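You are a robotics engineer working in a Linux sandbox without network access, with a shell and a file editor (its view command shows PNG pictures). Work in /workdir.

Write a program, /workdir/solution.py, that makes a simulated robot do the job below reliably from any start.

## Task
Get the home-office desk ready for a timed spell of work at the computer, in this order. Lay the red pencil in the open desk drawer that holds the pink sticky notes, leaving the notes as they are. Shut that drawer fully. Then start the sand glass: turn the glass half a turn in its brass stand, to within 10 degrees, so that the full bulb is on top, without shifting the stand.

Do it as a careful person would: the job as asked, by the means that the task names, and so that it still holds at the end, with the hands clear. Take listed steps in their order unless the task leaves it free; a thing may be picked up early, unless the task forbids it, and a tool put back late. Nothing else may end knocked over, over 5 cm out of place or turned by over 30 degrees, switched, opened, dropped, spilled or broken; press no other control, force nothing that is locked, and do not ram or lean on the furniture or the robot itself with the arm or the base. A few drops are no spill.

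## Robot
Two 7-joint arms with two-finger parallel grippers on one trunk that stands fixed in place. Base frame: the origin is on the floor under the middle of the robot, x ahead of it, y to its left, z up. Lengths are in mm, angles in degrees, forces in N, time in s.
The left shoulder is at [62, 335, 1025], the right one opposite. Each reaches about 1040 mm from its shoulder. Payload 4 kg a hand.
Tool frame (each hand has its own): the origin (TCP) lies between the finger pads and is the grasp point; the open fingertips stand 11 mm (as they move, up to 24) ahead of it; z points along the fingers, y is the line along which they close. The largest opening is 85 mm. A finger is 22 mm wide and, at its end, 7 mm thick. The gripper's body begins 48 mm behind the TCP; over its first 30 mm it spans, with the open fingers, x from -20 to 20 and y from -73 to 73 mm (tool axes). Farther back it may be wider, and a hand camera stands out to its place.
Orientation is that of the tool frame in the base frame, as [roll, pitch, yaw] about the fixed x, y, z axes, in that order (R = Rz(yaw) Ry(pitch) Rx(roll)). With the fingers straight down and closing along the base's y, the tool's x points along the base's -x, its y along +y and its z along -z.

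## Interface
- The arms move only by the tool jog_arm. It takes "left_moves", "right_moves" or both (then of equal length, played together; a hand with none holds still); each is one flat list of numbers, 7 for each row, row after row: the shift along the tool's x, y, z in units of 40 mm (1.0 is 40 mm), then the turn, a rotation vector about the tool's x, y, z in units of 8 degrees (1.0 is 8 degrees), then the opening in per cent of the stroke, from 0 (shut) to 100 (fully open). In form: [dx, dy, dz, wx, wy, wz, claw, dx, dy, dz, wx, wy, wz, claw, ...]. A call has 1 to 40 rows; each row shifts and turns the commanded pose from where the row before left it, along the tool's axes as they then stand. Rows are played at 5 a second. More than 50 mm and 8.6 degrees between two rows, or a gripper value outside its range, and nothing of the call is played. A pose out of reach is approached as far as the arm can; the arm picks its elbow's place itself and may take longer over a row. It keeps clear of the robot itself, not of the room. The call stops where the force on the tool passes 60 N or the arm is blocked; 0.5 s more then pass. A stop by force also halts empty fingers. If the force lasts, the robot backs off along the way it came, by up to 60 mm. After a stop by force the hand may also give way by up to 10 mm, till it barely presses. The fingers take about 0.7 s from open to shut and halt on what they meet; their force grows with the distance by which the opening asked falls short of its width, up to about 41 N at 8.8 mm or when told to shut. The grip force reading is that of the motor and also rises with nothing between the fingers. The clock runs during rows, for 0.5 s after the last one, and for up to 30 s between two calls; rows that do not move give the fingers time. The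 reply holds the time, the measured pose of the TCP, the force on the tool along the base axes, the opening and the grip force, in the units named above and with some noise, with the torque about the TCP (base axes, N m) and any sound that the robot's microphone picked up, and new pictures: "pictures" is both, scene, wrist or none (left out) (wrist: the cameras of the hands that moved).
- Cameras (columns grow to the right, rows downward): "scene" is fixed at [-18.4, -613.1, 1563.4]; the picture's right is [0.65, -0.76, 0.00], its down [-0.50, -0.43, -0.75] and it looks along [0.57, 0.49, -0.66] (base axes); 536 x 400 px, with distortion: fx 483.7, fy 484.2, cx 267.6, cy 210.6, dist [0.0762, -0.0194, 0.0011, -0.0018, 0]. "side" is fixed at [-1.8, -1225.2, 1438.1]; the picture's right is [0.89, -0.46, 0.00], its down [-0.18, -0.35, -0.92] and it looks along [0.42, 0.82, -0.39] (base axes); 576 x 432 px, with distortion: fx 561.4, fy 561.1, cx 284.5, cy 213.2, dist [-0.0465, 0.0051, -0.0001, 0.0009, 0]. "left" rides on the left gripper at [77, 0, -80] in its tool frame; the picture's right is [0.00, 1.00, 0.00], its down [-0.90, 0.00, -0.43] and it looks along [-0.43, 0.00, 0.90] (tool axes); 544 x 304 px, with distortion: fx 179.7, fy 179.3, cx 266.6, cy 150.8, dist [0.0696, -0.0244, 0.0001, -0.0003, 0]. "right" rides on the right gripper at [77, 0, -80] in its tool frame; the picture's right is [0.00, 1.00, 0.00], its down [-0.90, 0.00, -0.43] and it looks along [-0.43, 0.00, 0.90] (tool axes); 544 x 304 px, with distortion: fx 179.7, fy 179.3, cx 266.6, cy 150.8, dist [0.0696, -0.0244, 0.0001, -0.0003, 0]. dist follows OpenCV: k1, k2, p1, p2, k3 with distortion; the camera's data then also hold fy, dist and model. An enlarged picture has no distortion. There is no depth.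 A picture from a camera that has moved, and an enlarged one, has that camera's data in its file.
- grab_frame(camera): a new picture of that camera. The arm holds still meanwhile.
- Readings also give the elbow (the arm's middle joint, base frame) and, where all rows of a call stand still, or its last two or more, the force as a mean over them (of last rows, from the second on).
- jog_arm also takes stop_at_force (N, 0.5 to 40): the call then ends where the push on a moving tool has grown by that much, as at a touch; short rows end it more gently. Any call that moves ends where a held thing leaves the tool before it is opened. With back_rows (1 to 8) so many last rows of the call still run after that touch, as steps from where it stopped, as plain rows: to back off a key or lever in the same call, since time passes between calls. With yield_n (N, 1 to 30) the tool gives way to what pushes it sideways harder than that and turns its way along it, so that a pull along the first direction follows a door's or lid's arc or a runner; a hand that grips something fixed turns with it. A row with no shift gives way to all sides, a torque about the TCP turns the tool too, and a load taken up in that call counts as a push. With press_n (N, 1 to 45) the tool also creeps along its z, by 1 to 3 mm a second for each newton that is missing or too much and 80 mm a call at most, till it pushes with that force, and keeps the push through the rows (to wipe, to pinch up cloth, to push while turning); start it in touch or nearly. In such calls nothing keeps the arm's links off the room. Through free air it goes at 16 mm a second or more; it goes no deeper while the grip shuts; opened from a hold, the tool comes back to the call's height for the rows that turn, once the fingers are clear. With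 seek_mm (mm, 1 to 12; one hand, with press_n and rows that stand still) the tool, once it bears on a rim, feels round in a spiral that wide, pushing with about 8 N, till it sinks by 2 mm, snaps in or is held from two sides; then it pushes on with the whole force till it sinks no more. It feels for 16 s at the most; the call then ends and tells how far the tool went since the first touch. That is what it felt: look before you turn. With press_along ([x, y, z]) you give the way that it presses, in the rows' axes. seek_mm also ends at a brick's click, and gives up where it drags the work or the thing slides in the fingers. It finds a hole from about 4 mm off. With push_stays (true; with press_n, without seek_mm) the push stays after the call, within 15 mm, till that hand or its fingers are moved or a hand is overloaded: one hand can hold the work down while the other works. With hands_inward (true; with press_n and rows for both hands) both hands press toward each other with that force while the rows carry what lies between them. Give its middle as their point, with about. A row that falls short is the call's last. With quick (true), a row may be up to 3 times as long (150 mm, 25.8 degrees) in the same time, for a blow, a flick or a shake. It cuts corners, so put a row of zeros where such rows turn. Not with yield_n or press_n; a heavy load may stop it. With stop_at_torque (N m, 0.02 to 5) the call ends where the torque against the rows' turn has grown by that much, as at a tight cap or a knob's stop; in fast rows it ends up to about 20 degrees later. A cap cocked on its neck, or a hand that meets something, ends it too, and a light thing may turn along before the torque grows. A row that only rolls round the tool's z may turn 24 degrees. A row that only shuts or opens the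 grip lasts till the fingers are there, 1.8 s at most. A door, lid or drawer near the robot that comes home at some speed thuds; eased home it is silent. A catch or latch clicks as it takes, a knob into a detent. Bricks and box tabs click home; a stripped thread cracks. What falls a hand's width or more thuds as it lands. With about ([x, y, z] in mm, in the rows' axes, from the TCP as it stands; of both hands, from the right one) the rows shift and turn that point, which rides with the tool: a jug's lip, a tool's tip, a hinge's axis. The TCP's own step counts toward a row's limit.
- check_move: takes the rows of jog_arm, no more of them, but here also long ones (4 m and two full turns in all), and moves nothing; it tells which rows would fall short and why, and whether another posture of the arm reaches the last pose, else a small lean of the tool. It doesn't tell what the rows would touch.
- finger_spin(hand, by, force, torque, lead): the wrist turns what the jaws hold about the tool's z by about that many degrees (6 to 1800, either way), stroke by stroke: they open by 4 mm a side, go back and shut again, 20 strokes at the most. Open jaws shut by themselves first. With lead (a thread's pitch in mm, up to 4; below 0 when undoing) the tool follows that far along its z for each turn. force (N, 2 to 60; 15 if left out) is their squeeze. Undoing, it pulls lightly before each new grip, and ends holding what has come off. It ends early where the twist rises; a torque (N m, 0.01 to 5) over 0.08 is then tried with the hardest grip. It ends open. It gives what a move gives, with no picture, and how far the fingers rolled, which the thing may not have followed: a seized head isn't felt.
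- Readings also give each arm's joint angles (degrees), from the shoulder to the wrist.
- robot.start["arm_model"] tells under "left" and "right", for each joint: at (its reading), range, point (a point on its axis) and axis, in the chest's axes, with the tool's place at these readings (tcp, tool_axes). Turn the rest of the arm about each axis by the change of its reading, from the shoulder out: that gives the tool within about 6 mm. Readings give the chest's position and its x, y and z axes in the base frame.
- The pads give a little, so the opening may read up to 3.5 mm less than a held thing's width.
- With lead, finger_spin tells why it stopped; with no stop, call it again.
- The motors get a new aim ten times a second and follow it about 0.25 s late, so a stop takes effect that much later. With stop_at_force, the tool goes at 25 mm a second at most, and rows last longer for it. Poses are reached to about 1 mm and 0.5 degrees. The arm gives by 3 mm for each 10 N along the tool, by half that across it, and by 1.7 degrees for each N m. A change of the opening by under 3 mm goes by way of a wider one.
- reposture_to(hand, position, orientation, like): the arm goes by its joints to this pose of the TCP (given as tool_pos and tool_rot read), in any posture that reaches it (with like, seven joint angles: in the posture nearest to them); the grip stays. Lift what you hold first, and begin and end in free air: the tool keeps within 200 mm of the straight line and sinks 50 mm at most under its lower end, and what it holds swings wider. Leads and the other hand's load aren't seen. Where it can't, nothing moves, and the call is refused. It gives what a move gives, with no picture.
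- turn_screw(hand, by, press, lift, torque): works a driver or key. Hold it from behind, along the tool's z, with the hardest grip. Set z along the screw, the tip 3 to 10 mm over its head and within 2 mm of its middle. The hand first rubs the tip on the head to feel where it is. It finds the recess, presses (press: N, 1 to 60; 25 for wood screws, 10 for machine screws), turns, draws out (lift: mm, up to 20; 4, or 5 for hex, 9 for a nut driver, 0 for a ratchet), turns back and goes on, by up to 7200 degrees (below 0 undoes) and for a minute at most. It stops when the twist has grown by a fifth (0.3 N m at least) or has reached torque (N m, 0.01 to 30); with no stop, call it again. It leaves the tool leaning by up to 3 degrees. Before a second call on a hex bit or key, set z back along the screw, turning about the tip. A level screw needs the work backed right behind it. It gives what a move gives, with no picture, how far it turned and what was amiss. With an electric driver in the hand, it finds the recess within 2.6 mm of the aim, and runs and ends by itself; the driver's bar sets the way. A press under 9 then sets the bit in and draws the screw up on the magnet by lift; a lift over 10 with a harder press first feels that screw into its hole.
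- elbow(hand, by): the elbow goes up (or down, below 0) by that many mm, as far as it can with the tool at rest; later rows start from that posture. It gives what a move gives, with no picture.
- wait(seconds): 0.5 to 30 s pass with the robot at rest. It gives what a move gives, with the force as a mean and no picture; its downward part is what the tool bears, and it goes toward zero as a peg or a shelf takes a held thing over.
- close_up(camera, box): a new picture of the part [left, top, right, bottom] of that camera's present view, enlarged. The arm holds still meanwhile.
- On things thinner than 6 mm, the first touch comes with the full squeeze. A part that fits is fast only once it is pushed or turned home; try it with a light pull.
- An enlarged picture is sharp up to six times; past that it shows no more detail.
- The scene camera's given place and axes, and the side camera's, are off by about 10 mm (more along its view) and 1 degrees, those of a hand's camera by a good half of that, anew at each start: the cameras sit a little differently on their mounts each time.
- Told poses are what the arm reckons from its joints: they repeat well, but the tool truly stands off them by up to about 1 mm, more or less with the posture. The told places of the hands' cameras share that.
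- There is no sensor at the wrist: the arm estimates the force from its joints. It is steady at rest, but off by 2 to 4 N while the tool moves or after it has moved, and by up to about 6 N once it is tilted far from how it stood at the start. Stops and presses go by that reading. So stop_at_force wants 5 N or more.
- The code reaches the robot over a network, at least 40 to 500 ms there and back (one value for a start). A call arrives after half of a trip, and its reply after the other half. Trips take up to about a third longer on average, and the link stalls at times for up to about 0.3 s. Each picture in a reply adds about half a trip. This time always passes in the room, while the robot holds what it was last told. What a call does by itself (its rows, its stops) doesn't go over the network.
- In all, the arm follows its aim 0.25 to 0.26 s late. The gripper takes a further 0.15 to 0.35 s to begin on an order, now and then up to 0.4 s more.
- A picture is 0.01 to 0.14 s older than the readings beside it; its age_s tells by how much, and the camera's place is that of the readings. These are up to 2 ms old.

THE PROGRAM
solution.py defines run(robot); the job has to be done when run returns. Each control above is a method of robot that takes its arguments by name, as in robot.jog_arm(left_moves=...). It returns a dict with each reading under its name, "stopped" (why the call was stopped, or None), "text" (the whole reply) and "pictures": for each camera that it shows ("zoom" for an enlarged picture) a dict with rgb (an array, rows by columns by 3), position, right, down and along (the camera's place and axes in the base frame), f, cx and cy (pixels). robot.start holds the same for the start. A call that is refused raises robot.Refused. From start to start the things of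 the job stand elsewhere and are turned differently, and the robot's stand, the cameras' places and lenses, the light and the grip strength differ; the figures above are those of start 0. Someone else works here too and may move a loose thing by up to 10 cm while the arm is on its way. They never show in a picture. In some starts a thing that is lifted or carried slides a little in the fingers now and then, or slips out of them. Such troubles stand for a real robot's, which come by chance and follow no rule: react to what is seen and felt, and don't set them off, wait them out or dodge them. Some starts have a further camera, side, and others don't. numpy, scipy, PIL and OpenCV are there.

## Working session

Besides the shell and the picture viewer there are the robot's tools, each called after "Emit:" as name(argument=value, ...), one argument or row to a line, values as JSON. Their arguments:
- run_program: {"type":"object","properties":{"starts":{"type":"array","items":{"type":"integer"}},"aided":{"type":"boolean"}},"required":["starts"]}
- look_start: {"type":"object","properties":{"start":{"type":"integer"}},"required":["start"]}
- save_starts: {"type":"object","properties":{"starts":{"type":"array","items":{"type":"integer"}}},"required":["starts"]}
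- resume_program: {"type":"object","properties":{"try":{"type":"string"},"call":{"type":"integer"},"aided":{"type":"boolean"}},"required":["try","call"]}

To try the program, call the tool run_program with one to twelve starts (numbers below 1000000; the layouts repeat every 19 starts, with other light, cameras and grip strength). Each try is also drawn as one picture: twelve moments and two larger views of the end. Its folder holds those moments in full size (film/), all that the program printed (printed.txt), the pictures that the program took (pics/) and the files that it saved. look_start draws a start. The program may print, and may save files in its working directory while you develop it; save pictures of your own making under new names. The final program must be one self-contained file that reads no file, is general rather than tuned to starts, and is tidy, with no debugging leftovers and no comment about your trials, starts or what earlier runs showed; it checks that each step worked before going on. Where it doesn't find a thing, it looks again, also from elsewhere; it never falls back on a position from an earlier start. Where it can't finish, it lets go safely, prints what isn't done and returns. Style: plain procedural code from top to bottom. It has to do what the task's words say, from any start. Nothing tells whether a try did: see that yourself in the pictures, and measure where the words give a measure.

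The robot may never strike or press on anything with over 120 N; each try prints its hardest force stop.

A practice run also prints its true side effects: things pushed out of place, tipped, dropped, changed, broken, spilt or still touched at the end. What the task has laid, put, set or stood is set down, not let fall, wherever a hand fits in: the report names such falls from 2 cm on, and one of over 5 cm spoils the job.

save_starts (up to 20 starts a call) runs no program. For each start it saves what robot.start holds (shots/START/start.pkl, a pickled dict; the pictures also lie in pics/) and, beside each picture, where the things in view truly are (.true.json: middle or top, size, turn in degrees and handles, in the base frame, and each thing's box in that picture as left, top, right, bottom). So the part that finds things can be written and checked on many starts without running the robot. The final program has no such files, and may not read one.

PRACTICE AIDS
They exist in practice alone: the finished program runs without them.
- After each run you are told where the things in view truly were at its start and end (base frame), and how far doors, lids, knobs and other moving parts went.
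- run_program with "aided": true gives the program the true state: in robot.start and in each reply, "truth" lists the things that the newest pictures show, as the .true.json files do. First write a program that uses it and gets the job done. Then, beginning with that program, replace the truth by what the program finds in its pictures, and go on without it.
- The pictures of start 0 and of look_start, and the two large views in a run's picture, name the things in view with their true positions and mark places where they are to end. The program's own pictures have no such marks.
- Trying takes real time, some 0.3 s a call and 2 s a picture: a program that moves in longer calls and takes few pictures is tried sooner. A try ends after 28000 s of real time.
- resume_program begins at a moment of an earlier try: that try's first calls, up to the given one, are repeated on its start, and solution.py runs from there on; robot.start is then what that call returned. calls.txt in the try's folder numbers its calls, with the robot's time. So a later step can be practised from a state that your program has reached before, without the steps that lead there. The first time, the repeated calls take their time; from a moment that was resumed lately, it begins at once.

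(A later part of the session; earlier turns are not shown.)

```bash
cd /workdir && cp src.py solution.py && wc -l src.py && sed -n 1,420p src.py
```

```text
1298 src.py
"""Lay the red pencil in the open drawer, shut the drawer, turn the sand glass.

The work is planned in the desk frame, which is found anew from the pictures: its origin is on
the floor under the desk's front edge at the middle of the drawer, x runs into the desk, y to
the left and z up. Lengths are in mm, angles in degrees. A pose is a pair (TCP, tool axes).
One arm does the whole job while the other waits aside.
"""
from itertools import product

import cv2
import numpy as np
from scipy.ndimage import gaussian_filter, map_coordinates, maximum_filter
from scipy.optimize import least_squares
from scipy.spatial.transform import Rotation

# The furniture and the things.
DESK_TOP = 750.0
WALL = 517.0
DRAWER_FLOOR = 637.0
PAD_TOP = 647.0
PAD_SIDE = 76.0
PENCIL_LENGTH = 172.0
PENCIL_RED = 139.0      # length of its red part
PENCIL_RED_END = 80.0   # from its middle to where the red ends, at the point or the eraser
PENCIL_RADIUS = 4.0
AXLE_HEIGHT = 895.0     # of the sand glass
BAR_REACH = 130.0       # from the axle to the cross bars at the ends of the glass's frame
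ROD_SIDE = 42.2         # from the glass to the long rod of its frame, along the axle
ROD_RADIUS = 2.8
BULB_REACH = 77.0       # from the axle to the widest part of a bulb
BULB_RADIUS = 30.5
BAR_GOAL = 78.0         # the turn at which the fingers change from the frame to the bulb
TURN_GOAL = 177.5       # just short of the hinge's end stop, which would rock the stand

# The hand, in tool axes, and the arm.
STROKE = 85.0
PICK_GAP = 24.0
RELEASE_GAP = 18.0
RAKE_GAP = 50.0
TIP = 24.0
HALF_FINGER = 11.0
CAMERA_PLACE = np.array([77.0, 0.0, -80.0])
CAMERA_ALONG = np.array([-0.43, 0.0, 0.90])
WRIST_BACK = 309.5
WRIST_NEAR, WRIST_FAR = 270.0, 720.0    # usable distances of the wrist from the shoulder

UP = np.array([0.0, 0.0, 1.0])
state = {}
np.set_printoptions(precision=2, suppress=True)  # DBG
def dbg(*a):  # DBG
    if state.get('offline'): return print(*a)  # DBG
    with open('dbg.txt', 'a') as f: print('%3.0f' % state['readings'].get('time_s', 0), *a, file=f)  # DBG
def arm_room():  # DBG
    if not state['desk'][:3].any(): return  # DBG
    o, a = frame_of(state['desk']); e = a.T @ (np.array(state['readings'][state['hand'] + '_elbow']) - o); w = wrist_offset(tool_pose()) + shoulder()  # DBG
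    r = distance_to_obstacles(np.vstack([np.linspace(shoulder(), e, 10), np.linspace(e, w, 10)]), 55)  # DBG
    if r < 25: dbg('   ARM ROOM', round(r), 'elbow', e.round(), 'wrist', w.round())  # DBG


# ---------------------------------------------------------------- frames and poses

def about_z(angle):
    return Rotation.from_euler('z', angle, degrees=True).as_matrix()


def bearing(vector):
    return np.degrees(np.arctan2(vector[1], vector[0]))


def wrapped(angle):
    return (angle + 180) % 360 - 180


def frame_of(desk):
    """Origin and axes, in the base frame, of a desk given as (x, y, yaw, drawer opening)."""
    return np.array([desk[0], desk[1], 0.0]), about_z(desk[2])


def aim(heading, lean, tilt=0.0):
    """Tool axes with the fingers swung from straight down toward a heading by lean, and to its
    left by tilt. The camera is on the upper side."""
    return Rotation.from_euler('ZXY', [heading, 180 + tilt, lean], degrees=True).as_matrix()


def shifted(pose, by):
    return pose[0] + by, pose[1]


def angle_between(pose, other):
    return np.degrees(Rotation.from_matrix(pose[1].T @ other[1]).magnitude())


def tool_pose():
    origin, axes = frame_of(state['desk'])
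    readings, hand = state['readings'], state['hand']
    turn = Rotation.from_euler('xyz', readings[hand + '_tool_rot'], degrees=True).as_matrix()
    return axes.T @ (np.array(readings[hand + '_tool_pos']) - origin), axes.T @ turn


def finger_gap():
    return state['readings'][state['hand'] + '_finger_gap']


def shoulder_in_base(hand):
    start = state['robot'].start
    return np.array(start['chest position']) + start['arm_model'][hand]['point'][1]


def shoulder(hand=None):
    origin, axes = frame_of(state['desk'])
    return axes.T @ (shoulder_in_base(hand or state['hand']) - origin)


def tip_extent(axes, direction, gap):
    """How far the fingertips stand out from the TCP in a direction."""
    x, y, z = direction @ axes
    return HALF_FINGER * abs(x) + (gap / 2 + 7) * abs(y) + TIP * z


def standing_on(point, level, axes, gap):
    """The pose with the fingertips astride a point and their lowest corner on a level."""
    position = point - axes @ [-4, 0, TIP - 2]
    position[2] = level + tip_extent(axes, -UP, gap)
    return position, axes


def path_through(poses, step=40.0, turn=8.0):
    """The poses in between, no farther apart than step and turn, the first one included."""
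    path = [poses[0]]
    for (start, start_axes), (end, end_axes) in zip(poses, poses[1:]):
        swing = Rotation.from_matrix(start_axes.T @ end_axes).as_rotvec()
        count = int(np.ceil(max(np.linalg.norm(end - start) / step,
                                np.degrees(np.linalg.norm(swing)) / turn, 1)))
        for part in np.arange(1, count + 1) / count:
            path.append((start + part * (end - start),
                         start_axes @ Rotation.from_rotvec(part * swing).as_matrix()))
    return path


# ---------------------------------------------------------------- reach and clearance

def block(x0, x1, y0, y1, top, bottom=0.0):
    """An obstacle as middle, half sizes and the radius by which it is widened sideways."""
    return [(x0 + x1) / 2, (y0 + y1) / 2, (top + bottom) / 2,
            (x1 - x0) / 2, (y1 - y0) / 2, (top - bottom) / 2, 0.0]


def column(x, y, radius, top):
    return block(x, x, y, y, top)[:6] + [radius]


def obstacles():
    front = -state['desk'][3]
    return {
        'desk': block(0, 490, -1400, 177, DESK_TOP, 716),
        'side desk': block(-900, 0, -1400, -398, DESK_TOP),
        'counter top': block(-135, 500, 198, 2500, 925, 893),
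        'cabinet': block(-115, 500, 213, 2500, 893),
        'wall cupboards': block(150, 500, 200, 2500, 2200, 1350),
        'wall': block(WALL, 600, -1400, 2500, 2500),
        'monitor': block(352, 430, -545, -3, 1200, 830),
        'monitor foot': block(286, 470, -400, -143, 760),
        'keyboard': block(67, 208, -625, -181, 763),
        'drawer front': block(front, front + 19, -146, 146, 714, 600),
        'drawer box front': block(front + 19, front + 28, -136, 136, 703, 600),
        'drawer left': block(front + 19, 0, 122, 136, 703, 600),
        'drawer right': block(front + 19, 0, -136, -122, 703, 600),
        **state['things'],
    }


def hand_outline(gap):
    """Balls (x, y, z, radius) that outline the hand and wrist at an opening."""
    half, knuckle = gap / 2, 62 + 0.16 * gap
    side = [(11, half + 7, 24), (11, half, 24), (8, half + 13, 17), (11, half + 13, 4),
            (13, half + 14, -10), (19, half + 17, -18), (20, 42, -55), (14, knuckle, -80)]
    side += [(14, y, z) for y, z in np.linspace((min(half + 27, 75), -20), (knuckle, -63), 7)]
    balls = [(sx * x, sy * y, z, 0) for x, y, z in side for sx in (-1, 1) for sy in (-1, 1)]
    corners = [*product((66, 88, 99), (-14, 14), (-83, -117)),         # camera
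               *product((40, 78), (-48, 0, 48), (-137, -170)),         # sensor housing
               *product((-31, -55), (-20, 20), (-84, -104, -125))]     # block opposite
    balls += [(*corner, 0) for corner in corners]
    balls += [(0, 0, z, 39) for z in (-118, -135, -155, -175)]
    balls += [(0, 0, z, 48) for z in (-200, -225, -250)]
    balls += [(0, 0, z, 60) for z in (-280, -310)]
    return np.array(balls, float)


def pencil_outline(middle, direction):
    along = np.linspace(-1, 1, 13)[:, None] * (PENCIL_LENGTH / 2 - PENCIL_RADIUS)
    return np.c_[middle + along * direction, np.full(13, PENCIL_RADIUS)]


def distance_to_obstacles(points, radii, skip=()):
    solids = np.array([solid for name, solid in obstacles().items() if not name.startswith(skip)])
    out = np.abs(points[..., None, :] - solids[:, :3]) - solids[:, 3:6]
    across = np.linalg.norm(np.maximum(out[..., :2], 0), axis=-1) - solids[:, 6]
    distance = np.hypot(np.maximum(across, 0), np.maximum(out[..., 2], 0))
    return (distance.min(axis=-1) - radii).min()


def clearance(poses, gap, skip=(), load=None):
    """The least distance to the obstacles that the hand and its load keep along these poses."""
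    balls = hand_outline(gap)
    if load is not None:
        balls = np.vstack([balls, pencil_outline(*load)])
    path = path_through(poses, 12, 6)
    points = np.array([position + balls[:, :3] @ axes.T for position, axes in path])
    return distance_to_obstacles(points, balls[:, 3], skip)


def wrist_offset(pose):
    return pose[0] - WRIST_BACK * pose[1][:, 2] - shoulder()


def stretch(poses):
    return max(np.linalg.norm(wrist_offset(pose)) for pose in poses)


def in_reach(poses):
    return all(WRIST_NEAR < np.linalg.norm(wrist_offset(pose)) < WRIST_FAR for pose in poses)


def merit(poses, room, wanted):
    """Rates a way of working by its clearance, up to the wanted one, and the arm's ease."""
    return min(room, wanted) - 0.08 * max(stretch(poses) - 680, 0)


# ---------------------------------------------------------------- moving

def call(control, **arguments):
    reply = getattr(state['robot'], control)(**arguments)
    state['readings'] = {**state['readings'], **reply}
    if 'truth' in reply and control in ('close_up', 'grab_frame'): state['truth'] = {t['name']: t for t in reply['truth']}  # DBG
    if reply.get('stopped'): dbg('   STOP', control, reply['stopped'][:110], state['readings'].get(state['hand'] + '_contact_force')) if 'as much as was asked' not in reply['stopped'] else None  # DBG
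    return reply


def rows_along(path, gap):
    rows = []
    for (start, axes), (end, end_axes) in zip(path, path[1:]):
        swing = Rotation.from_matrix(axes.T @ end_axes).as_rotvec(degrees=True)
        rows += [*(axes.T @ (end - start) / 40), *(swing / 8), 100 * gap / STROKE]
    return [float(number) for number in rows]


def move(poses, gap, step=40.0, **options):
    """Moves the tool through the poses; returns why it was stopped, if it was."""
    path = path_through([tool_pose(), *poses], step)
    for first in range(0, len(path) - 1, 40):
        rows = rows_along(path[first:first + 41], gap)
        stopped = call('jog_arm', **{state['hand'] + '_moves': rows}, **options)['stopped']
        if stopped:
            return stopped
    if not is_at(poses[-1], 2.0): dbg('   short by', (tool_pose()[0] - poses[-1][0]).round(1), state['readings'][state['hand'] + '_joint angles'])  # DBG
    arm_room()  # DBG
    return None


def is_at(pose, within):
    here = tool_pose()
    return np.linalg.norm(here[0] - pose[0]) < within and angle_between(here, pose) < within


def arm_can_follow(poses, gap):
    rows = rows_along(path_through([tool_pose(), *poses], 400, 60), gap)
    verdict = call('check_move', **{state['hand'] + '_moves': rows})['text']
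    if 'fall short' in verdict: dbg('   CHECK', verdict[:300])  # DBG
    return 'fall short' not in verdict


def set_fingers(gap):
    move([tool_pose()] * 3, gap)


def raise_elbow():
    try:
        call('elbow', hand=state['hand'], by=300)
    except state['robot'].Refused as refusal:  # DBG
        dbg('   elbow refused', refusal)  # DBG
    except state['robot'].Refused:
        pass


def clear_way(goal, gap, load):
    """Poses that lead through free air to a goal, over or round whatever is in the way."""
    here = tool_pose()
    width = max(gap, finger_gap())
    needed = min(20, *(clearance([end], width, load=load) - 2 for end in (here, goal)))
    for height, back in product((0, 30, 80, 160, 260), (0, 60, 150)):
        level = min(here[0][2], goal[0][2]) + height
        way = [shifted(end, [-back, -back / 3, max(level - end[0][2], 0)]) for end in (here, goal)]
        if angle_between(here, goal) > 100:     # the wrist must turn by way of its middle
            middle = (way[0][0] + way[1][0]) / 2
            way.insert(1, (middle, aim(bearing(middle - shoulder()), 15)))
        if clearance([here, *way, goal], width, load=load) > needed:
            return way + [goal]
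    raise RuntimeError('there is no clear way for the hand')


def unwind(gap, load):
    """Draws the hand back and gives the arm its working posture again."""
    direction = bearing(-shoulder())
    dbg('   UNWIND', state['readings'][state['hand'] + '_joint angles'])  # DBG
    place = shoulder() + about_z(direction) @ [340, 0, 85]
    move(clear_way((place, aim(direction, 10)), gap, load), gap)
    take_posture(state['hand'], direction + state['desk'][2])


def travel(goal, gap, load=None, step=40.0, then=()):
    """Takes the tool to a pose, in a posture from which it can go on through those in then.
    It ends early if the load is lost."""
    for attempt in range(3):
        way = clear_way(goal, gap, load)
        if attempt or arm_can_follow([*way, *then], gap):
            move(way, gap, step)
            if is_at(goal, 4) or (load is not None and not holds_pencil()):
                return
        unwind(gap, load)
    raise RuntimeError('the hand does not get where it should')


def touch_down(pose, gap):
    """Lowers the hand gently toward a pose until it touches; returns how far above it that is."""
    move([shifted(pose, -9 * UP)], gap, step=2, stop_at_force=6)
    return tool_pose()[0][2] - pose[0][2]


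def take_posture(hand, direction):
    """Brings an arm, elbow up and camera outward, to a raised place in a base frame direction."""
    first_axis = state['robot'].start['arm_model'][hand]['axis'][0][2]
    for distance, height in ((340, 1110), (400, 1150), (300, 1180)):
        position = shoulder_in_base(hand) + about_z(direction) @ [distance, 0, 0]
        position[2] = height
        turn = Rotation.from_matrix(aim(direction, 10)).as_euler('xyz', degrees=True)
        try:
            reply = call('reposture_to', hand=hand, position=position.tolist(),
                         orientation=turn.tolist(),
                         like=[float(direction * first_axis), 5, 0, 90, 0, 75, 0])
        except state['robot'].Refused:
            dbg('   reposture refused', hand, direction)  # DBG
            continue
        if not reply['stopped']:
            return
    raise RuntimeError('the %s arm cannot take its working posture' % hand)


def work_with(hand, base_point):
    """Sets the other arm aside and turns this one toward a point."""
    other = 'left' if hand == 'right' else 'right'
    take_posture(other, 45 if other == 'left' else -45)
    take_posture(hand, bearing(base_point - shoulder_in_base(hand)))
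    state['hand'] = hand


# ---------------------------------------------------------------- cameras

def prepared(picture, camera):
    """A picture with its colours scaled so that the white furniture comes out as 1."""
    rgb = gaussian_filter(picture['rgb'].astype(np.float32), (0.7, 0.7, 0))
    grey = rgb.mean(axis=2)
    rgb /= np.median(rgb[grey >= np.percentile(grey, 85)], axis=0) + 1
    return {**picture, 'camera': camera, 'colour': rgb, 'grey': rgb.mean(axis=2),
            'fy': picture.get('fy', picture['f']),
            'dist': np.array(picture.get('dist', np.zeros(5)), float)}


def camera_pose(picture, desk=None, mount=None):
    """The camera's place and axes in the desk frame, with the error of its mount taken out."""
    origin, desk_axes = frame_of(state['desk'] if desk is None else desk)
    if mount is None:
        mount = state['mounts'].get(picture['camera'], np.zeros(6))
    axes = desk_axes.T @ np.column_stack([picture['right'], picture['down'], picture['along']])
    position = desk_axes.T @ (picture['position'] - origin) + axes @ mount[:3]
    return position, axes @ Rotation.from_rotvec(mount[3:], degrees=True).as_matrix()


def project(picture, points, camera=None):
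    """The pixels of points, and whether each is in the picture and not behind an open finger."""
    position, axes = camera or camera_pose(picture)
    local = (points - position) @ axes
    x, y = np.moveaxis(local[..., :2] / np.maximum(local[..., 2:], 1), -1, 0)
    k1, k2, p1, p2 = picture['dist'][:4]
    square = np.minimum(x * x + y * y, 3)
    scale = 1 + k1 * square + k2 * square * square
    u = picture['cx'] + picture['f'] * (x * scale + 2 * p1 * x * y + p2 * (square + 2 * x * x))
    v = picture['cy'] + picture['fy'] * (y * scale + p1 * (square + 2 * y * y) + 2 * p2 * x * y)
    height, width = picture['grey'].shape
    seen = (square < 2.2) & (u > 5) & (u < width - 6) & (v > 5) & (v < height - 6)
    if picture['camera'] in ('left', 'right'):
        seen &= y < np.where(np.abs(x) < 0.27, 0.68, np.clip(np.abs(x) - 0.45, 0.14, 0.52))
    return np.stack([u, v], axis=-1), seen


def rays(picture, pixels):
    """The camera's place and the directions in which it sees these pixels."""
    lens = np.array([[picture['f'], 0, picture['cx']], [0, picture['fy'], picture['cy']],
                     [0, 0, 1]])
    flat = cv2.undistortPoints(np.asarray(pixels, float).reshape(-1, 1, 2), lens, picture['dist'])
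    position, axes = camera_pose(picture)
    return position, np.c_[flat[:, 0], np.ones(len(flat))] @ axes.T


def on_level(picture, pixels, level):
    position, directions = rays(picture, pixels)
    return position + directions * (level - position[2]) / np.minimum(directions[:, 2:], -1e-3)


def sample(image, pixels):
    return map_coordinates(image, [pixels[..., 1], pixels[..., 0]], order=1, mode='nearest')


def blobs(mask, least):
    """The pixels of each connected patch of a mask."""
    _, labels, stats, _ = cv2.connectedComponentsWithStats(mask.astype(np.uint8))
    return [np.argwhere(labels == label)[:, ::-1]
            for label in np.flatnonzero(stats[:, cv2.CC_STAT_AREA] >= least) if label]


def snapshot():
```

```bash
cd /workdir && sed -n 420,860p src.py
```

```text
def snapshot():
    hand = state['hand']
    return prepared(call('grab_frame', camera=hand)['pictures'][hand], hand)


def enlarged(picture, points):
    """A new picture of that part of the hand's present view which holds the points."""
    pixels = project(picture, points)[0]
    limit = np.array(picture['grey'].shape[::-1])
    low = np.clip(pixels.min(axis=0) - 18, 0, limit - 60)
    high = np.clip(pixels.max(axis=0) + 18, low + 60, limit)
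    reply = call('close_up', camera=state['hand'], box=[int(edge) for edge in (*low, *high)])
    return prepared(reply['pictures']['zoom'], state['hand'])


def go_to_view(target, distance, heading, lean):
    """Aims the hand's camera at a target, from as near that stand as reach and room allow."""
    axes = aim(heading, lean)
    position = np.array(target, float) - axes @ (CAMERA_PLACE + distance * CAMERA_ALONG)
    for _ in range(80):
        offset = wrist_offset((position, axes))
        length = np.linalg.norm(offset)
        if length > WRIST_FAR - 25:
            position -= 8 * offset / length
        elif length < WRIST_NEAR + 30:
            position += 8 * offset / length
        elif clearance([(position, axes)], STROKE) < 30:
            position += [-3, 0, 8]
        else:
            break
    travel((position, axes), STROKE)


def best_along(image, pixels, normals, reach, taps):
    """Searches across a line for the best match of a profile given as (offset, weight) taps.
    Returns the matched pixels and their strength, which is 0 where there is no peak."""
    steps = np.arange(-reach, reach + 0.1, 0.2)
    response = sum(weight * sample(image, pixels[:, None] + normals[:, None]
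                                   * (steps + np.reshape(offset, (-1, 1)))[..., None])
                   for offset, weight in taps)
    best = response.argmax(axis=1)
    inner = (best > 0) & (best < len(steps) - 1)
    return pixels + normals * steps[best, None], response.max(axis=1) * inner


def image_normals(picture, points, tangents, camera):
    along = project(picture, points + tangents, camera)[0] - project(picture, points, camera)[0]
    return along[:, ::-1] * [-1, 1] / (np.linalg.norm(along, axis=1, keepdims=True) + 1e-9)


def sampled_lines(lines):
    """Points and unit tangents along lines given as (start, end, number of points)."""
    points = np.vstack([np.linspace(start, end, count) for start, end, count in lines])
    tangents = np.vstack([[np.subtract(end, start)] * count for start, end, count in lines])
    return points, tangents / np.linalg.norm(tangents, axis=1, keepdims=True)


# ---------------------------------------------------------------- finding the desk

def pink_pads(picture):
    """The outlines, in the desk frame, of the patches that may be pads of pink notes."""
    red, green, blue = np.moveaxis(picture['colour'], 2, 0)
    mask = (red > 1.22 * green) & (blue > 1.03 * green) & (green > 0.35)
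    mask = cv2.morphologyEx(mask.astype(np.uint8), cv2.MORPH_OPEN, np.ones((3, 3), np.uint8))
    pads = [on_level(picture, pixels, PAD_TOP) for pixels in blobs(mask, 30)]
    return [pad for pad in pads if 45 < np.ptp(pad[:, :2], axis=0).max() < 2.6 * PAD_SIDE]


def desk_edges(opening):
    """Points on the furniture's white edges, their tangents, and the way out of the white."""
    edges = [((-opening, -135, 713.7), (-opening, 135, 713.7), 24, (-1, 0, 0)),
             ((35 - opening, 136, 702.5), (-12, 136, 702.5), 14, (0, 1, 0)),
             ((35 - opening, -136, 702.5), (-12, -136, 702.5), 14, (0, -1, 0)),
             ((0, 172, DESK_TOP), (0, 150, DESK_TOP), 4, (-1, 0, 0)),
             ((0, -165, DESK_TOP), (0, -350, DESK_TOP), 18, (-1, 0, 0)),
             ((12, 177, DESK_TOP), (280, 177, DESK_TOP), 22, (0, 1, 0)),
             ((-90, 198.6, 893.7), (260, 198.6, 893.7), 22, (0, 0.7, -0.7))]
    points, tangents = sampled_lines([edge[:3] for edge in edges])
    return points, tangents, np.vstack([[edge[3]] * edge[2] for edge in edges])


def stands_out(camera_place, points, outward):
    """Whether an edge is seen against the darker room rather than against its own side."""
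    return ((camera_place - points) * outward).sum(axis=-1) < -10


def edge_score(pictures, origins, yaw, opening):
    """How well the furniture's edges match the pictures, for several desk origins at once."""
    points, _, outward = desk_edges(opening)
    score = np.zeros(len(origins))
    for picture in pictures:
        position, axes = camera_pose(picture, (0, 0, yaw))
        placed = points + (origins @ about_z(yaw))[:, None]
        inner, inner_seen = project(picture, placed - 7 * outward, (position, axes))
        outer, outer_seen = project(picture, placed + 10 * outward, (position, axes))
        contrast = sample(picture['grey'], inner) - sample(picture['grey'], outer)
        seen = inner_seen & outer_seen & stands_out(position, placed, outward)
        score += (np.clip(contrast / 0.3, -0.5, 1) * seen).sum(axis=1)
    return score


def guess_desk(pictures, notes):
    """Searches round the pink notes for the open drawer. Returns the desk, and by what factor
    it matches better than any desk that stands at another angle."""
    opening, steps = state['desk'][3], np.arange(-110, 111, 10)
    grid = np.array(list(product(steps + 50, steps, [0])))
    guesses = []
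    for yaw in bearing(notes) + np.arange(-90, 90, 3):
        origins = notes * [1, 1, 0] + grid @ about_z(yaw).T
        scores = 0
        for picture in pictures:        # each camera may be off in a way of its own
            own = edge_score([picture], origins, yaw, opening).reshape(len(steps), -1)
            scores = scores + (0.75 * maximum_filter(own, 5) + 0.25 * own).ravel()
        guesses.append((scores.max(), np.array([*origins[scores.argmax(), :2], yaw, opening])))
    score, desk = max(guesses, key=lambda guess: guess[0])
    rival = max(score for score, other in guesses if abs(other[2] - desk[2]) > 20)
    return desk, score / max(rival, 30)


def fit_desk(pictures):
    """Fits the desk, the drawer's opening and the hand camera's mount to the white edges.
    Returns the share of the edge points in view that agree with the fit."""
    origin, axes = frame_of(state['desk'])
    yaw, front = state['desk'][2], origin - state['desk'][3] * axes[:, 0]
    opening = max(range(100, 325, 3), key=lambda opening: edge_score(
        pictures, (front + opening * axes[:, 0])[None], yaw, opening)[0])
    first = np.r_[(front + opening * axes[:, 0])[:2], yaw, opening, np.zeros(6)]
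    spread = np.array([30, 30, 5, 30, 4, 4, 9, 0.6, 0.6, 0.6])

    def misfit(values, matches):
        points = desk_edges(values[3])[0]
        parts = [((project(picture, points[used], camera_pose(picture, values[:4], values[4:]))[0]
                   - pixels) * normals).sum(axis=1) for picture, used, pixels, normals in matches]
        return np.r_[np.concatenate(parts) / 0.5, (values - first) / spread]

    values = first
    for reach in (12, 7, 4, 2.4):
        points, tangents, outward = desk_edges(values[3])
        matches, in_view = [], 0
        for picture in pictures:
            camera = camera_pose(picture, values[:4], values[4:])
            pixels, seen = project(picture, points, camera)
            normals = image_normals(picture, points, tangents, camera)
            outside = project(picture, points + outward, camera)[0] - pixels
            normals *= np.sign((outside * normals).sum(axis=1, keepdims=True))
            pixels, strength = best_along(picture['grey'], pixels, normals, reach,
                                          [(-0.7, 1), (0.7, -1)])
            seen &= stands_out(camera[0], points, outward)
            used = seen & (strength > 0.04)
            in_view += seen.sum()
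            matches.append((picture, used, pixels[used], normals[used]))
        fit = least_squares(misfit, values, args=(matches,), loss='soft_l1', max_nfev=30)
        values = fit.x
    state['desk'], state['mounts'][state['hand']] = values[:4], values[4:]
    return (np.abs(fit.fun[:-len(values)]) < 2).sum() / max(in_view, 120)


def look_down_on(point, heading):
    """A picture from above a point, with the hand kept as high as it stood at the start."""
    axes = aim(heading, 25)
    position = point - axes @ CAMERA_PLACE
    position[2] = 1100
    move([(position, axes)], STROKE)
    return snapshot()


def nearer_hand(point):
    return min(('left', 'right'), key=lambda hand: np.linalg.norm(shoulder(hand) - point))


def find_notes(pictures):
    """The place of the pink notes, looking round if need be; adds to the pictures."""
    for hand, direction in (('right', 25), ('left', -25), ('right', -15), ('left', 15), (None, 0)):
        spots = np.array([pad.mean(axis=0) for picture in pictures for pad in pink_pads(picture)])
        if len(spots):
            together = np.linalg.norm(spots[:, None] - spots, axis=2) < 130
            return spots[together[together.sum(axis=1).argmax()]].mean(axis=0)
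        if hand:
            place = shoulder(hand) + about_z(direction) @ [480, 0, 0]
            work_with(hand, place)
            pictures.append(look_down_on(place, direction))
    raise RuntimeError('the pink notes were not found')


def find_desk():
    """Finds the desk roughly and picks the arm to work with. Until then the desk frame is the
    base frame."""
    pictures = [prepared(picture, name)
                for name, picture in state['robot'].start['pictures'].items()]
    notes = find_notes(pictures)
    work_with(nearer_hand(notes), notes)
    heading = bearing(notes - shoulder())
    for back, aside in ((30, 0), (110, -70), (110, 70), (0, -60)):
        pictures.append(look_down_on(notes + about_z(heading) @ [-back, aside, 0], heading))
        desk, lead = guess_desk(pictures, notes)
        dbg('rough desk', desk.round(1), 'lead', round(lead, 2))  # DBG
        if lead > 1.3:
            state['desk'] = desk
            hand = nearer_hand([350, 60, AXLE_HEIGHT])
            if hand != state['hand']:
                work_with(hand, notes)
            return
    raise RuntimeError('the open drawer with the pink notes was not found')


def survey_desk():
    """Measures the desk and the notes from several sides; returns the pictures."""
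    pictures = []
    for extra in (0, 40):
        middle = bearing(-shoulder()) / 2
        for target, distance, heading, lean in (((-100, 0, 720), 300, middle + 45, 25),
                                                ((-100, 0, 720), 300, middle - 45, 25),
                                                ((-40, -20, 700), 300, middle, 48),
                                                ((40, -80, 750), 300, 0, 16),
                                                ((330, 30, 860), 400, 0, 70)):
            go_to_view(target, distance + extra, heading + extra / 4, lean)
            pictures.append(snapshot())
        agreement = fit_desk(pictures)
        dbg('desk', state['desk'].round(1), 'mount', state['mounts'][state['hand']].round(2), 'agree', round(agreement, 2))  # DBG
        pads = [pad for picture in pictures for pad in pink_pads(picture)
                if abs(pad[:, 1].mean()) < 122 and -state['desk'][3] < pad[:, 0].mean() < 110]
        if agreement > 0.6 and pads:
            for number, pad in enumerate(pads):
                low, high = np.percentile(pad, [0.5, 99.5], axis=0)
                state['things']['notes %d' % number] = block(
                    low[0], max(high[0], low[0] + PAD_SIDE), low[1], high[1], PAD_TOP)
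            return pictures
    raise RuntimeError('the desk and its drawer could not be measured')


# ---------------------------------------------------------------- finding the sand glass

def brass(picture):
    _, green, blue = np.moveaxis(picture['colour'], 2, 0)
    return (green - blue) / (green + blue + 0.17)


def glass_rods(glass):
    """Points and tangents of the brass rods of a sand glass given as (x, y, yaw, turn): the
    axle and whichever half of the frame is uppermost, since the other blends with the stand."""
    turning = sampled_lines([((0, ROD_SIDE, 16), (0, ROD_SIDE, 116), 16),
                             ((0, 9, BAR_REACH), (0, 34, BAR_REACH), 10)])
    fixed = sampled_lines([((0, 63, 0), (0, 77, 0), 6)])
    turn = Rotation.from_euler('y', 90 - (glass[3] + 90) % 180, degrees=True).as_matrix()
    points, tangents = (np.vstack([moved @ turn.T, still]) @ about_z(glass[2]).T
                        for moved, still in zip(turning, fixed))
    return points + [glass[0], glass[1], AXLE_HEIGHT], tangents


def guess_glass(pictures, xs, ys, yaw, turns):
    """The place and turn, of those offered, at which the frame's rods best match the brass."""
    places = np.array(list(product(xs, ys, [0])), float)
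    scores = np.zeros((len(turns), len(places)))
    for picture in pictures:
        width = 2 * round(picture['f'] / 70) + 1
        thin = cv2.morphologyEx(brass(picture), cv2.MORPH_TOPHAT, np.ones((width, width), np.uint8))
        thin = gaussian_filter(np.clip(thin, 0.02, 0.09) - 0.02, width / 7)
        for row, turn in enumerate(turns):
            pixels, seen = project(picture, glass_rods((0, 0, yaw, turn))[0] + places[:, None])
            scores[row] += (sample(thin, pixels) * seen).sum(axis=1)
    row, place = np.unravel_index(scores.argmax(), scores.shape)
    return np.array([*places[place, :2], yaw, turns[row]])


def fit_glass(pictures, guess, spread):
    """Refines a sand glass on its rods, allowing for what is left of the camera's error.
    Returns it with the share of the rod points in view that agree with it."""
    first = np.r_[guess, state['mounts'][state['hand']]]
    spread = np.r_[spread, 1, 1, 1.5, 0.25, 0.25, 0.15]

    def misfit(values, matches):
        points = glass_rods(values[:4])[0]
        parts = [((project(picture, points[used], camera_pose(picture, mount=values[4:]))[0]
                   - pixels) * normals).sum(axis=1) for picture, used, pixels, normals in matches]
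        return np.r_[np.concatenate(parts) / 0.8, (values - first) / spread]

    values, images = first, [brass(picture) for picture in pictures]
    for reach in (8, 5, 3):
        points, tangents = glass_rods(values[:4])
        matches, in_view = [], 0
        for picture, image in zip(pictures, images):
            camera = camera_pose(picture, mount=values[4:])
            pixels, seen = project(picture, points, camera)
            normals = image_normals(picture, points, tangents, camera)
            radius = ROD_RADIUS * picture['f'] / ((points - camera[0]) @ camera[1][:, 2])
            taps = [(radius * part, 0.2) for part in (-0.75, -0.4, 0, 0.4, 0.75)]
            taps += [(side * (radius * 1.3 + 0.8), -0.5) for side in (-1, 1)]
            pixels, strength = best_along(image, pixels, normals, reach * picture['f'] / 400, taps)
            used = seen & (strength > 0.025)
            in_view += seen.sum()
            matches.append((picture, used, pixels[used], normals[used]))
        fit = least_squares(misfit, values, args=(matches,), loss='soft_l1', max_nfev=30)
        values = fit.x
    return values[:4], (np.abs(fit.fun[:-len(values)]) < 2).sum() / max(in_view, 30)


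def note_glass(glass, pictures):
    """Keeps the sand glass, and the plant that is seen beside it, as obstacles."""
    state['glass'] = np.array(glass)
    things = state['things']
    things.pop('unseen corner', None)
    x, y, _, turn = glass
    depth, _, height = BULB_RADIUS + 105 * np.abs(spoke((x, y, 0, 0), turn)[1])
    things['glass'] = block(x - depth, x + depth, y - 32, y + 104, AXLE_HEIGHT + height)
    things['glass foot'] = column(x, y + 12, 52, 765)
    spots = []
    for picture in pictures:
        red, green, blue = np.moveaxis(gaussian_filter(picture['colour'], (1.5, 1.5, 0)), 2, 0)
        leaves = ((green - red) / (green + red + 0.1) > 0.028) & (green > blue)
        for pixels in blobs(leaves, 60):
            patch = on_level(picture, pixels, 838)
            middle = patch.mean(axis=0)
            if (np.linalg.norm(middle[:2] - glass[:2]) < 220 and middle[1] < 177
                    and 45 < np.ptp(patch[:, 1]) < 110 and project(picture, middle)[1]):
                spots.append(middle)
    if spots:
        things['plant'] = column(*np.median(spots, axis=0)[:2], 42, 870)
    if pictures: dbg('  plant rel', [(s[:2] - glass[:2]).round().tolist() for s in spots])  # DBG


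def spot_glass(pictures):
    """Searches the back of the desk for the sand glass, from other stands too if need be."""
    for heading in (None, 25, -25, 0):
        if heading is not None:
            go_to_view((330, 30, 880), 380, heading, 75)
            pictures = pictures + [snapshot()]
        turn = state['glass'][3] if 'glass' in state else 0
        glass = guess_glass(pictures, range(150, 470, 3), range(-200, 170, 3), 0, [turn])
        glass, agreement = fit_glass(pictures, glass, [20, 20, 0.3, 0.3])
        dbg('spot glass', glass.round(1), round(agreement, 2))  # DBG
        if agreement > 0.4:
            note_glass(glass, pictures)
            return
    raise RuntimeError('the sand glass was not found')


def measure_glass():
    """Looks closely at the sand glass from three sides; returns (x, y, yaw, turn)."""
    for attempt in range(3):
        x, y, yaw, turn = state['glass']
        pictures, close_ups = [], []
        for heading, lean in ((30, 82), (-22, 68), (0, 55)):
            go_to_view((x, y + 20, 915), 285 + 20 * attempt, yaw + heading, lean)
            pictures.append(snapshot())
            close_ups.append(enlarged(pictures[-1], glass_rods(state['glass'])[0]))
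        near = np.arange(-18, 19, 3)
        glass = guess_glass(pictures + close_ups, x + near, y + near, yaw,
                            turn + np.arange(-88, 89, 2))
        glass, agreement = fit_glass(pictures + close_ups, glass, [20, 20, 2, 10])
        o, a = frame_of(state['desk']); dbg('glass', glass.round(1), round(agreement, 2), 'base', (o + a @ [*glass[:2], 0]).round(1), 'true', state.get('truth', {}).get('sand glass frame', {}).get('now'), state.get('truth', {}).get('sand glass frame', {}).get('centre'))  # DBG
        if agreement > 0.5:
            note_glass(glass, pictures)
            return glass
        go_to_view((330, 30, 880), 400, 0, 70)
        spot_glass([snapshot()])
    raise RuntimeError('the sand glass could not be measured')


# ---------------------------------------------------------------- finding the pencil

def red_patches(picture):
    red, green, blue = np.moveaxis(picture['colour'], 2, 0)
    redness = (red - green - 1.5 * np.abs(green - blue)) / (red + green + 0.2)
    return blobs(redness > 0.14, 15)


def level_under(point):
    """The height of what a thing at this place would lie on, as seen from above; else None."""
    x, y = point[:2]
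    keyboard = np.array(obstacles()['keyboard'])
    if (np.abs(point[:2] - keyboard[:2]) < keyboard[3:5]).all():
        return keyboard[2] + keyboard[5]
    if (-2 < x < 490 and -900 < y < 179) or (-600 < x < 0 and -900 < y < -398):
        return DESK_TOP
    return None


def in_drawer(point):
    return 25 - state['desk'][3] < point[0] < 110 and abs(point[1]) < 125


def line_through(points):
    """The middle, direction and length of a stripe of points, and their spread across it."""
    centre = points.mean(axis=0)
    axes = np.linalg.svd(points - centre, full_matrices=False)[2]
    along, across = axes[:2] @ (points - centre).T
    return {'middle': centre + axes[0] * (along.max() + along.min()) / 2, 'direction': axes[0],
            'length': np.ptp(along), 'spread': across.std()}


def pencil_in(pictures):
    """The longest thin red thing in the pictures: its middle, direction, length and the level
    that it lies on; None if there is none. Highlights and fingers may cut it into pieces."""
    found = []
    for picture in pictures:
        patches = red_patches(picture)
        for pixels in patches:
            centre = pixels.mean(axis=0)
            level = level_under(on_level(picture, centre, DESK_TOP)[0])
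            if level is None and in_drawer(on_level(picture, centre, DRAWER_FLOOR)[0]):
                level = DRAWER_FLOOR
            if level is None:
                continue
            piece = line_through(on_level(picture, pixels, level + PENCIL_RADIUS))
            if piece['length'] < 30 or piece['spread'] > 5:
                continue
            pieces = []
            for points in (on_level(picture, other, level + PENCIL_RADIUS) for other in patches):
                offsets = points - piece['middle']
                along = np.abs(offsets @ piece['direction'])
                across = np.linalg.norm(np.cross(offsets, piece['direction']), axis=1)
                if along.max() < PENCIL_LENGTH and (across < 9 + 0.04 * along).mean() > 0.9:
                    pieces.append(points)
            pencil = line_through(np.vstack(pieces)) if pieces else piece
            if pencil['length'] < 1.05 * PENCIL_LENGTH:
                found.append({**pencil, 'level': level})
    return max(found, key=lambda pencil: pencil['length'], default=None)


def search_pencil(pictures=()):
    """Finds the pencil, looking from more places while it is missing or partly hidden."""
    pencil = pencil_in(pictures)
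    for target, heading, lean in (((110, -30, 750), 0, 35), ((-60, -20, 680), 0, 45),
                                  ((110, -250, 750), -20, 35), ((230, 40, 750), 20, 45),
                                  ((-100, 0, 680), 40, 25), ((60, -480, 750), -40, 50)):
        if pencil and pencil['length'] > 0.85 * PENCIL_RED:
            break
        go_to_view(target, 300, heading, lean)
        pictures = [*pictures, snapshot()]
        pencil = pencil_in(pictures)
    if pencil is None:
        raise RuntimeError('the red pencil was not found')
    return pencil


# ---------------------------------------------------------------- step 1: the pencil

def plan_grasp(pencil):
    """The best grasp as a dict with its pose, the pose above it and its lean; else None.
    The hand leans along the pencil, so that it can later reach under the desk's edge."""
    best = None
```

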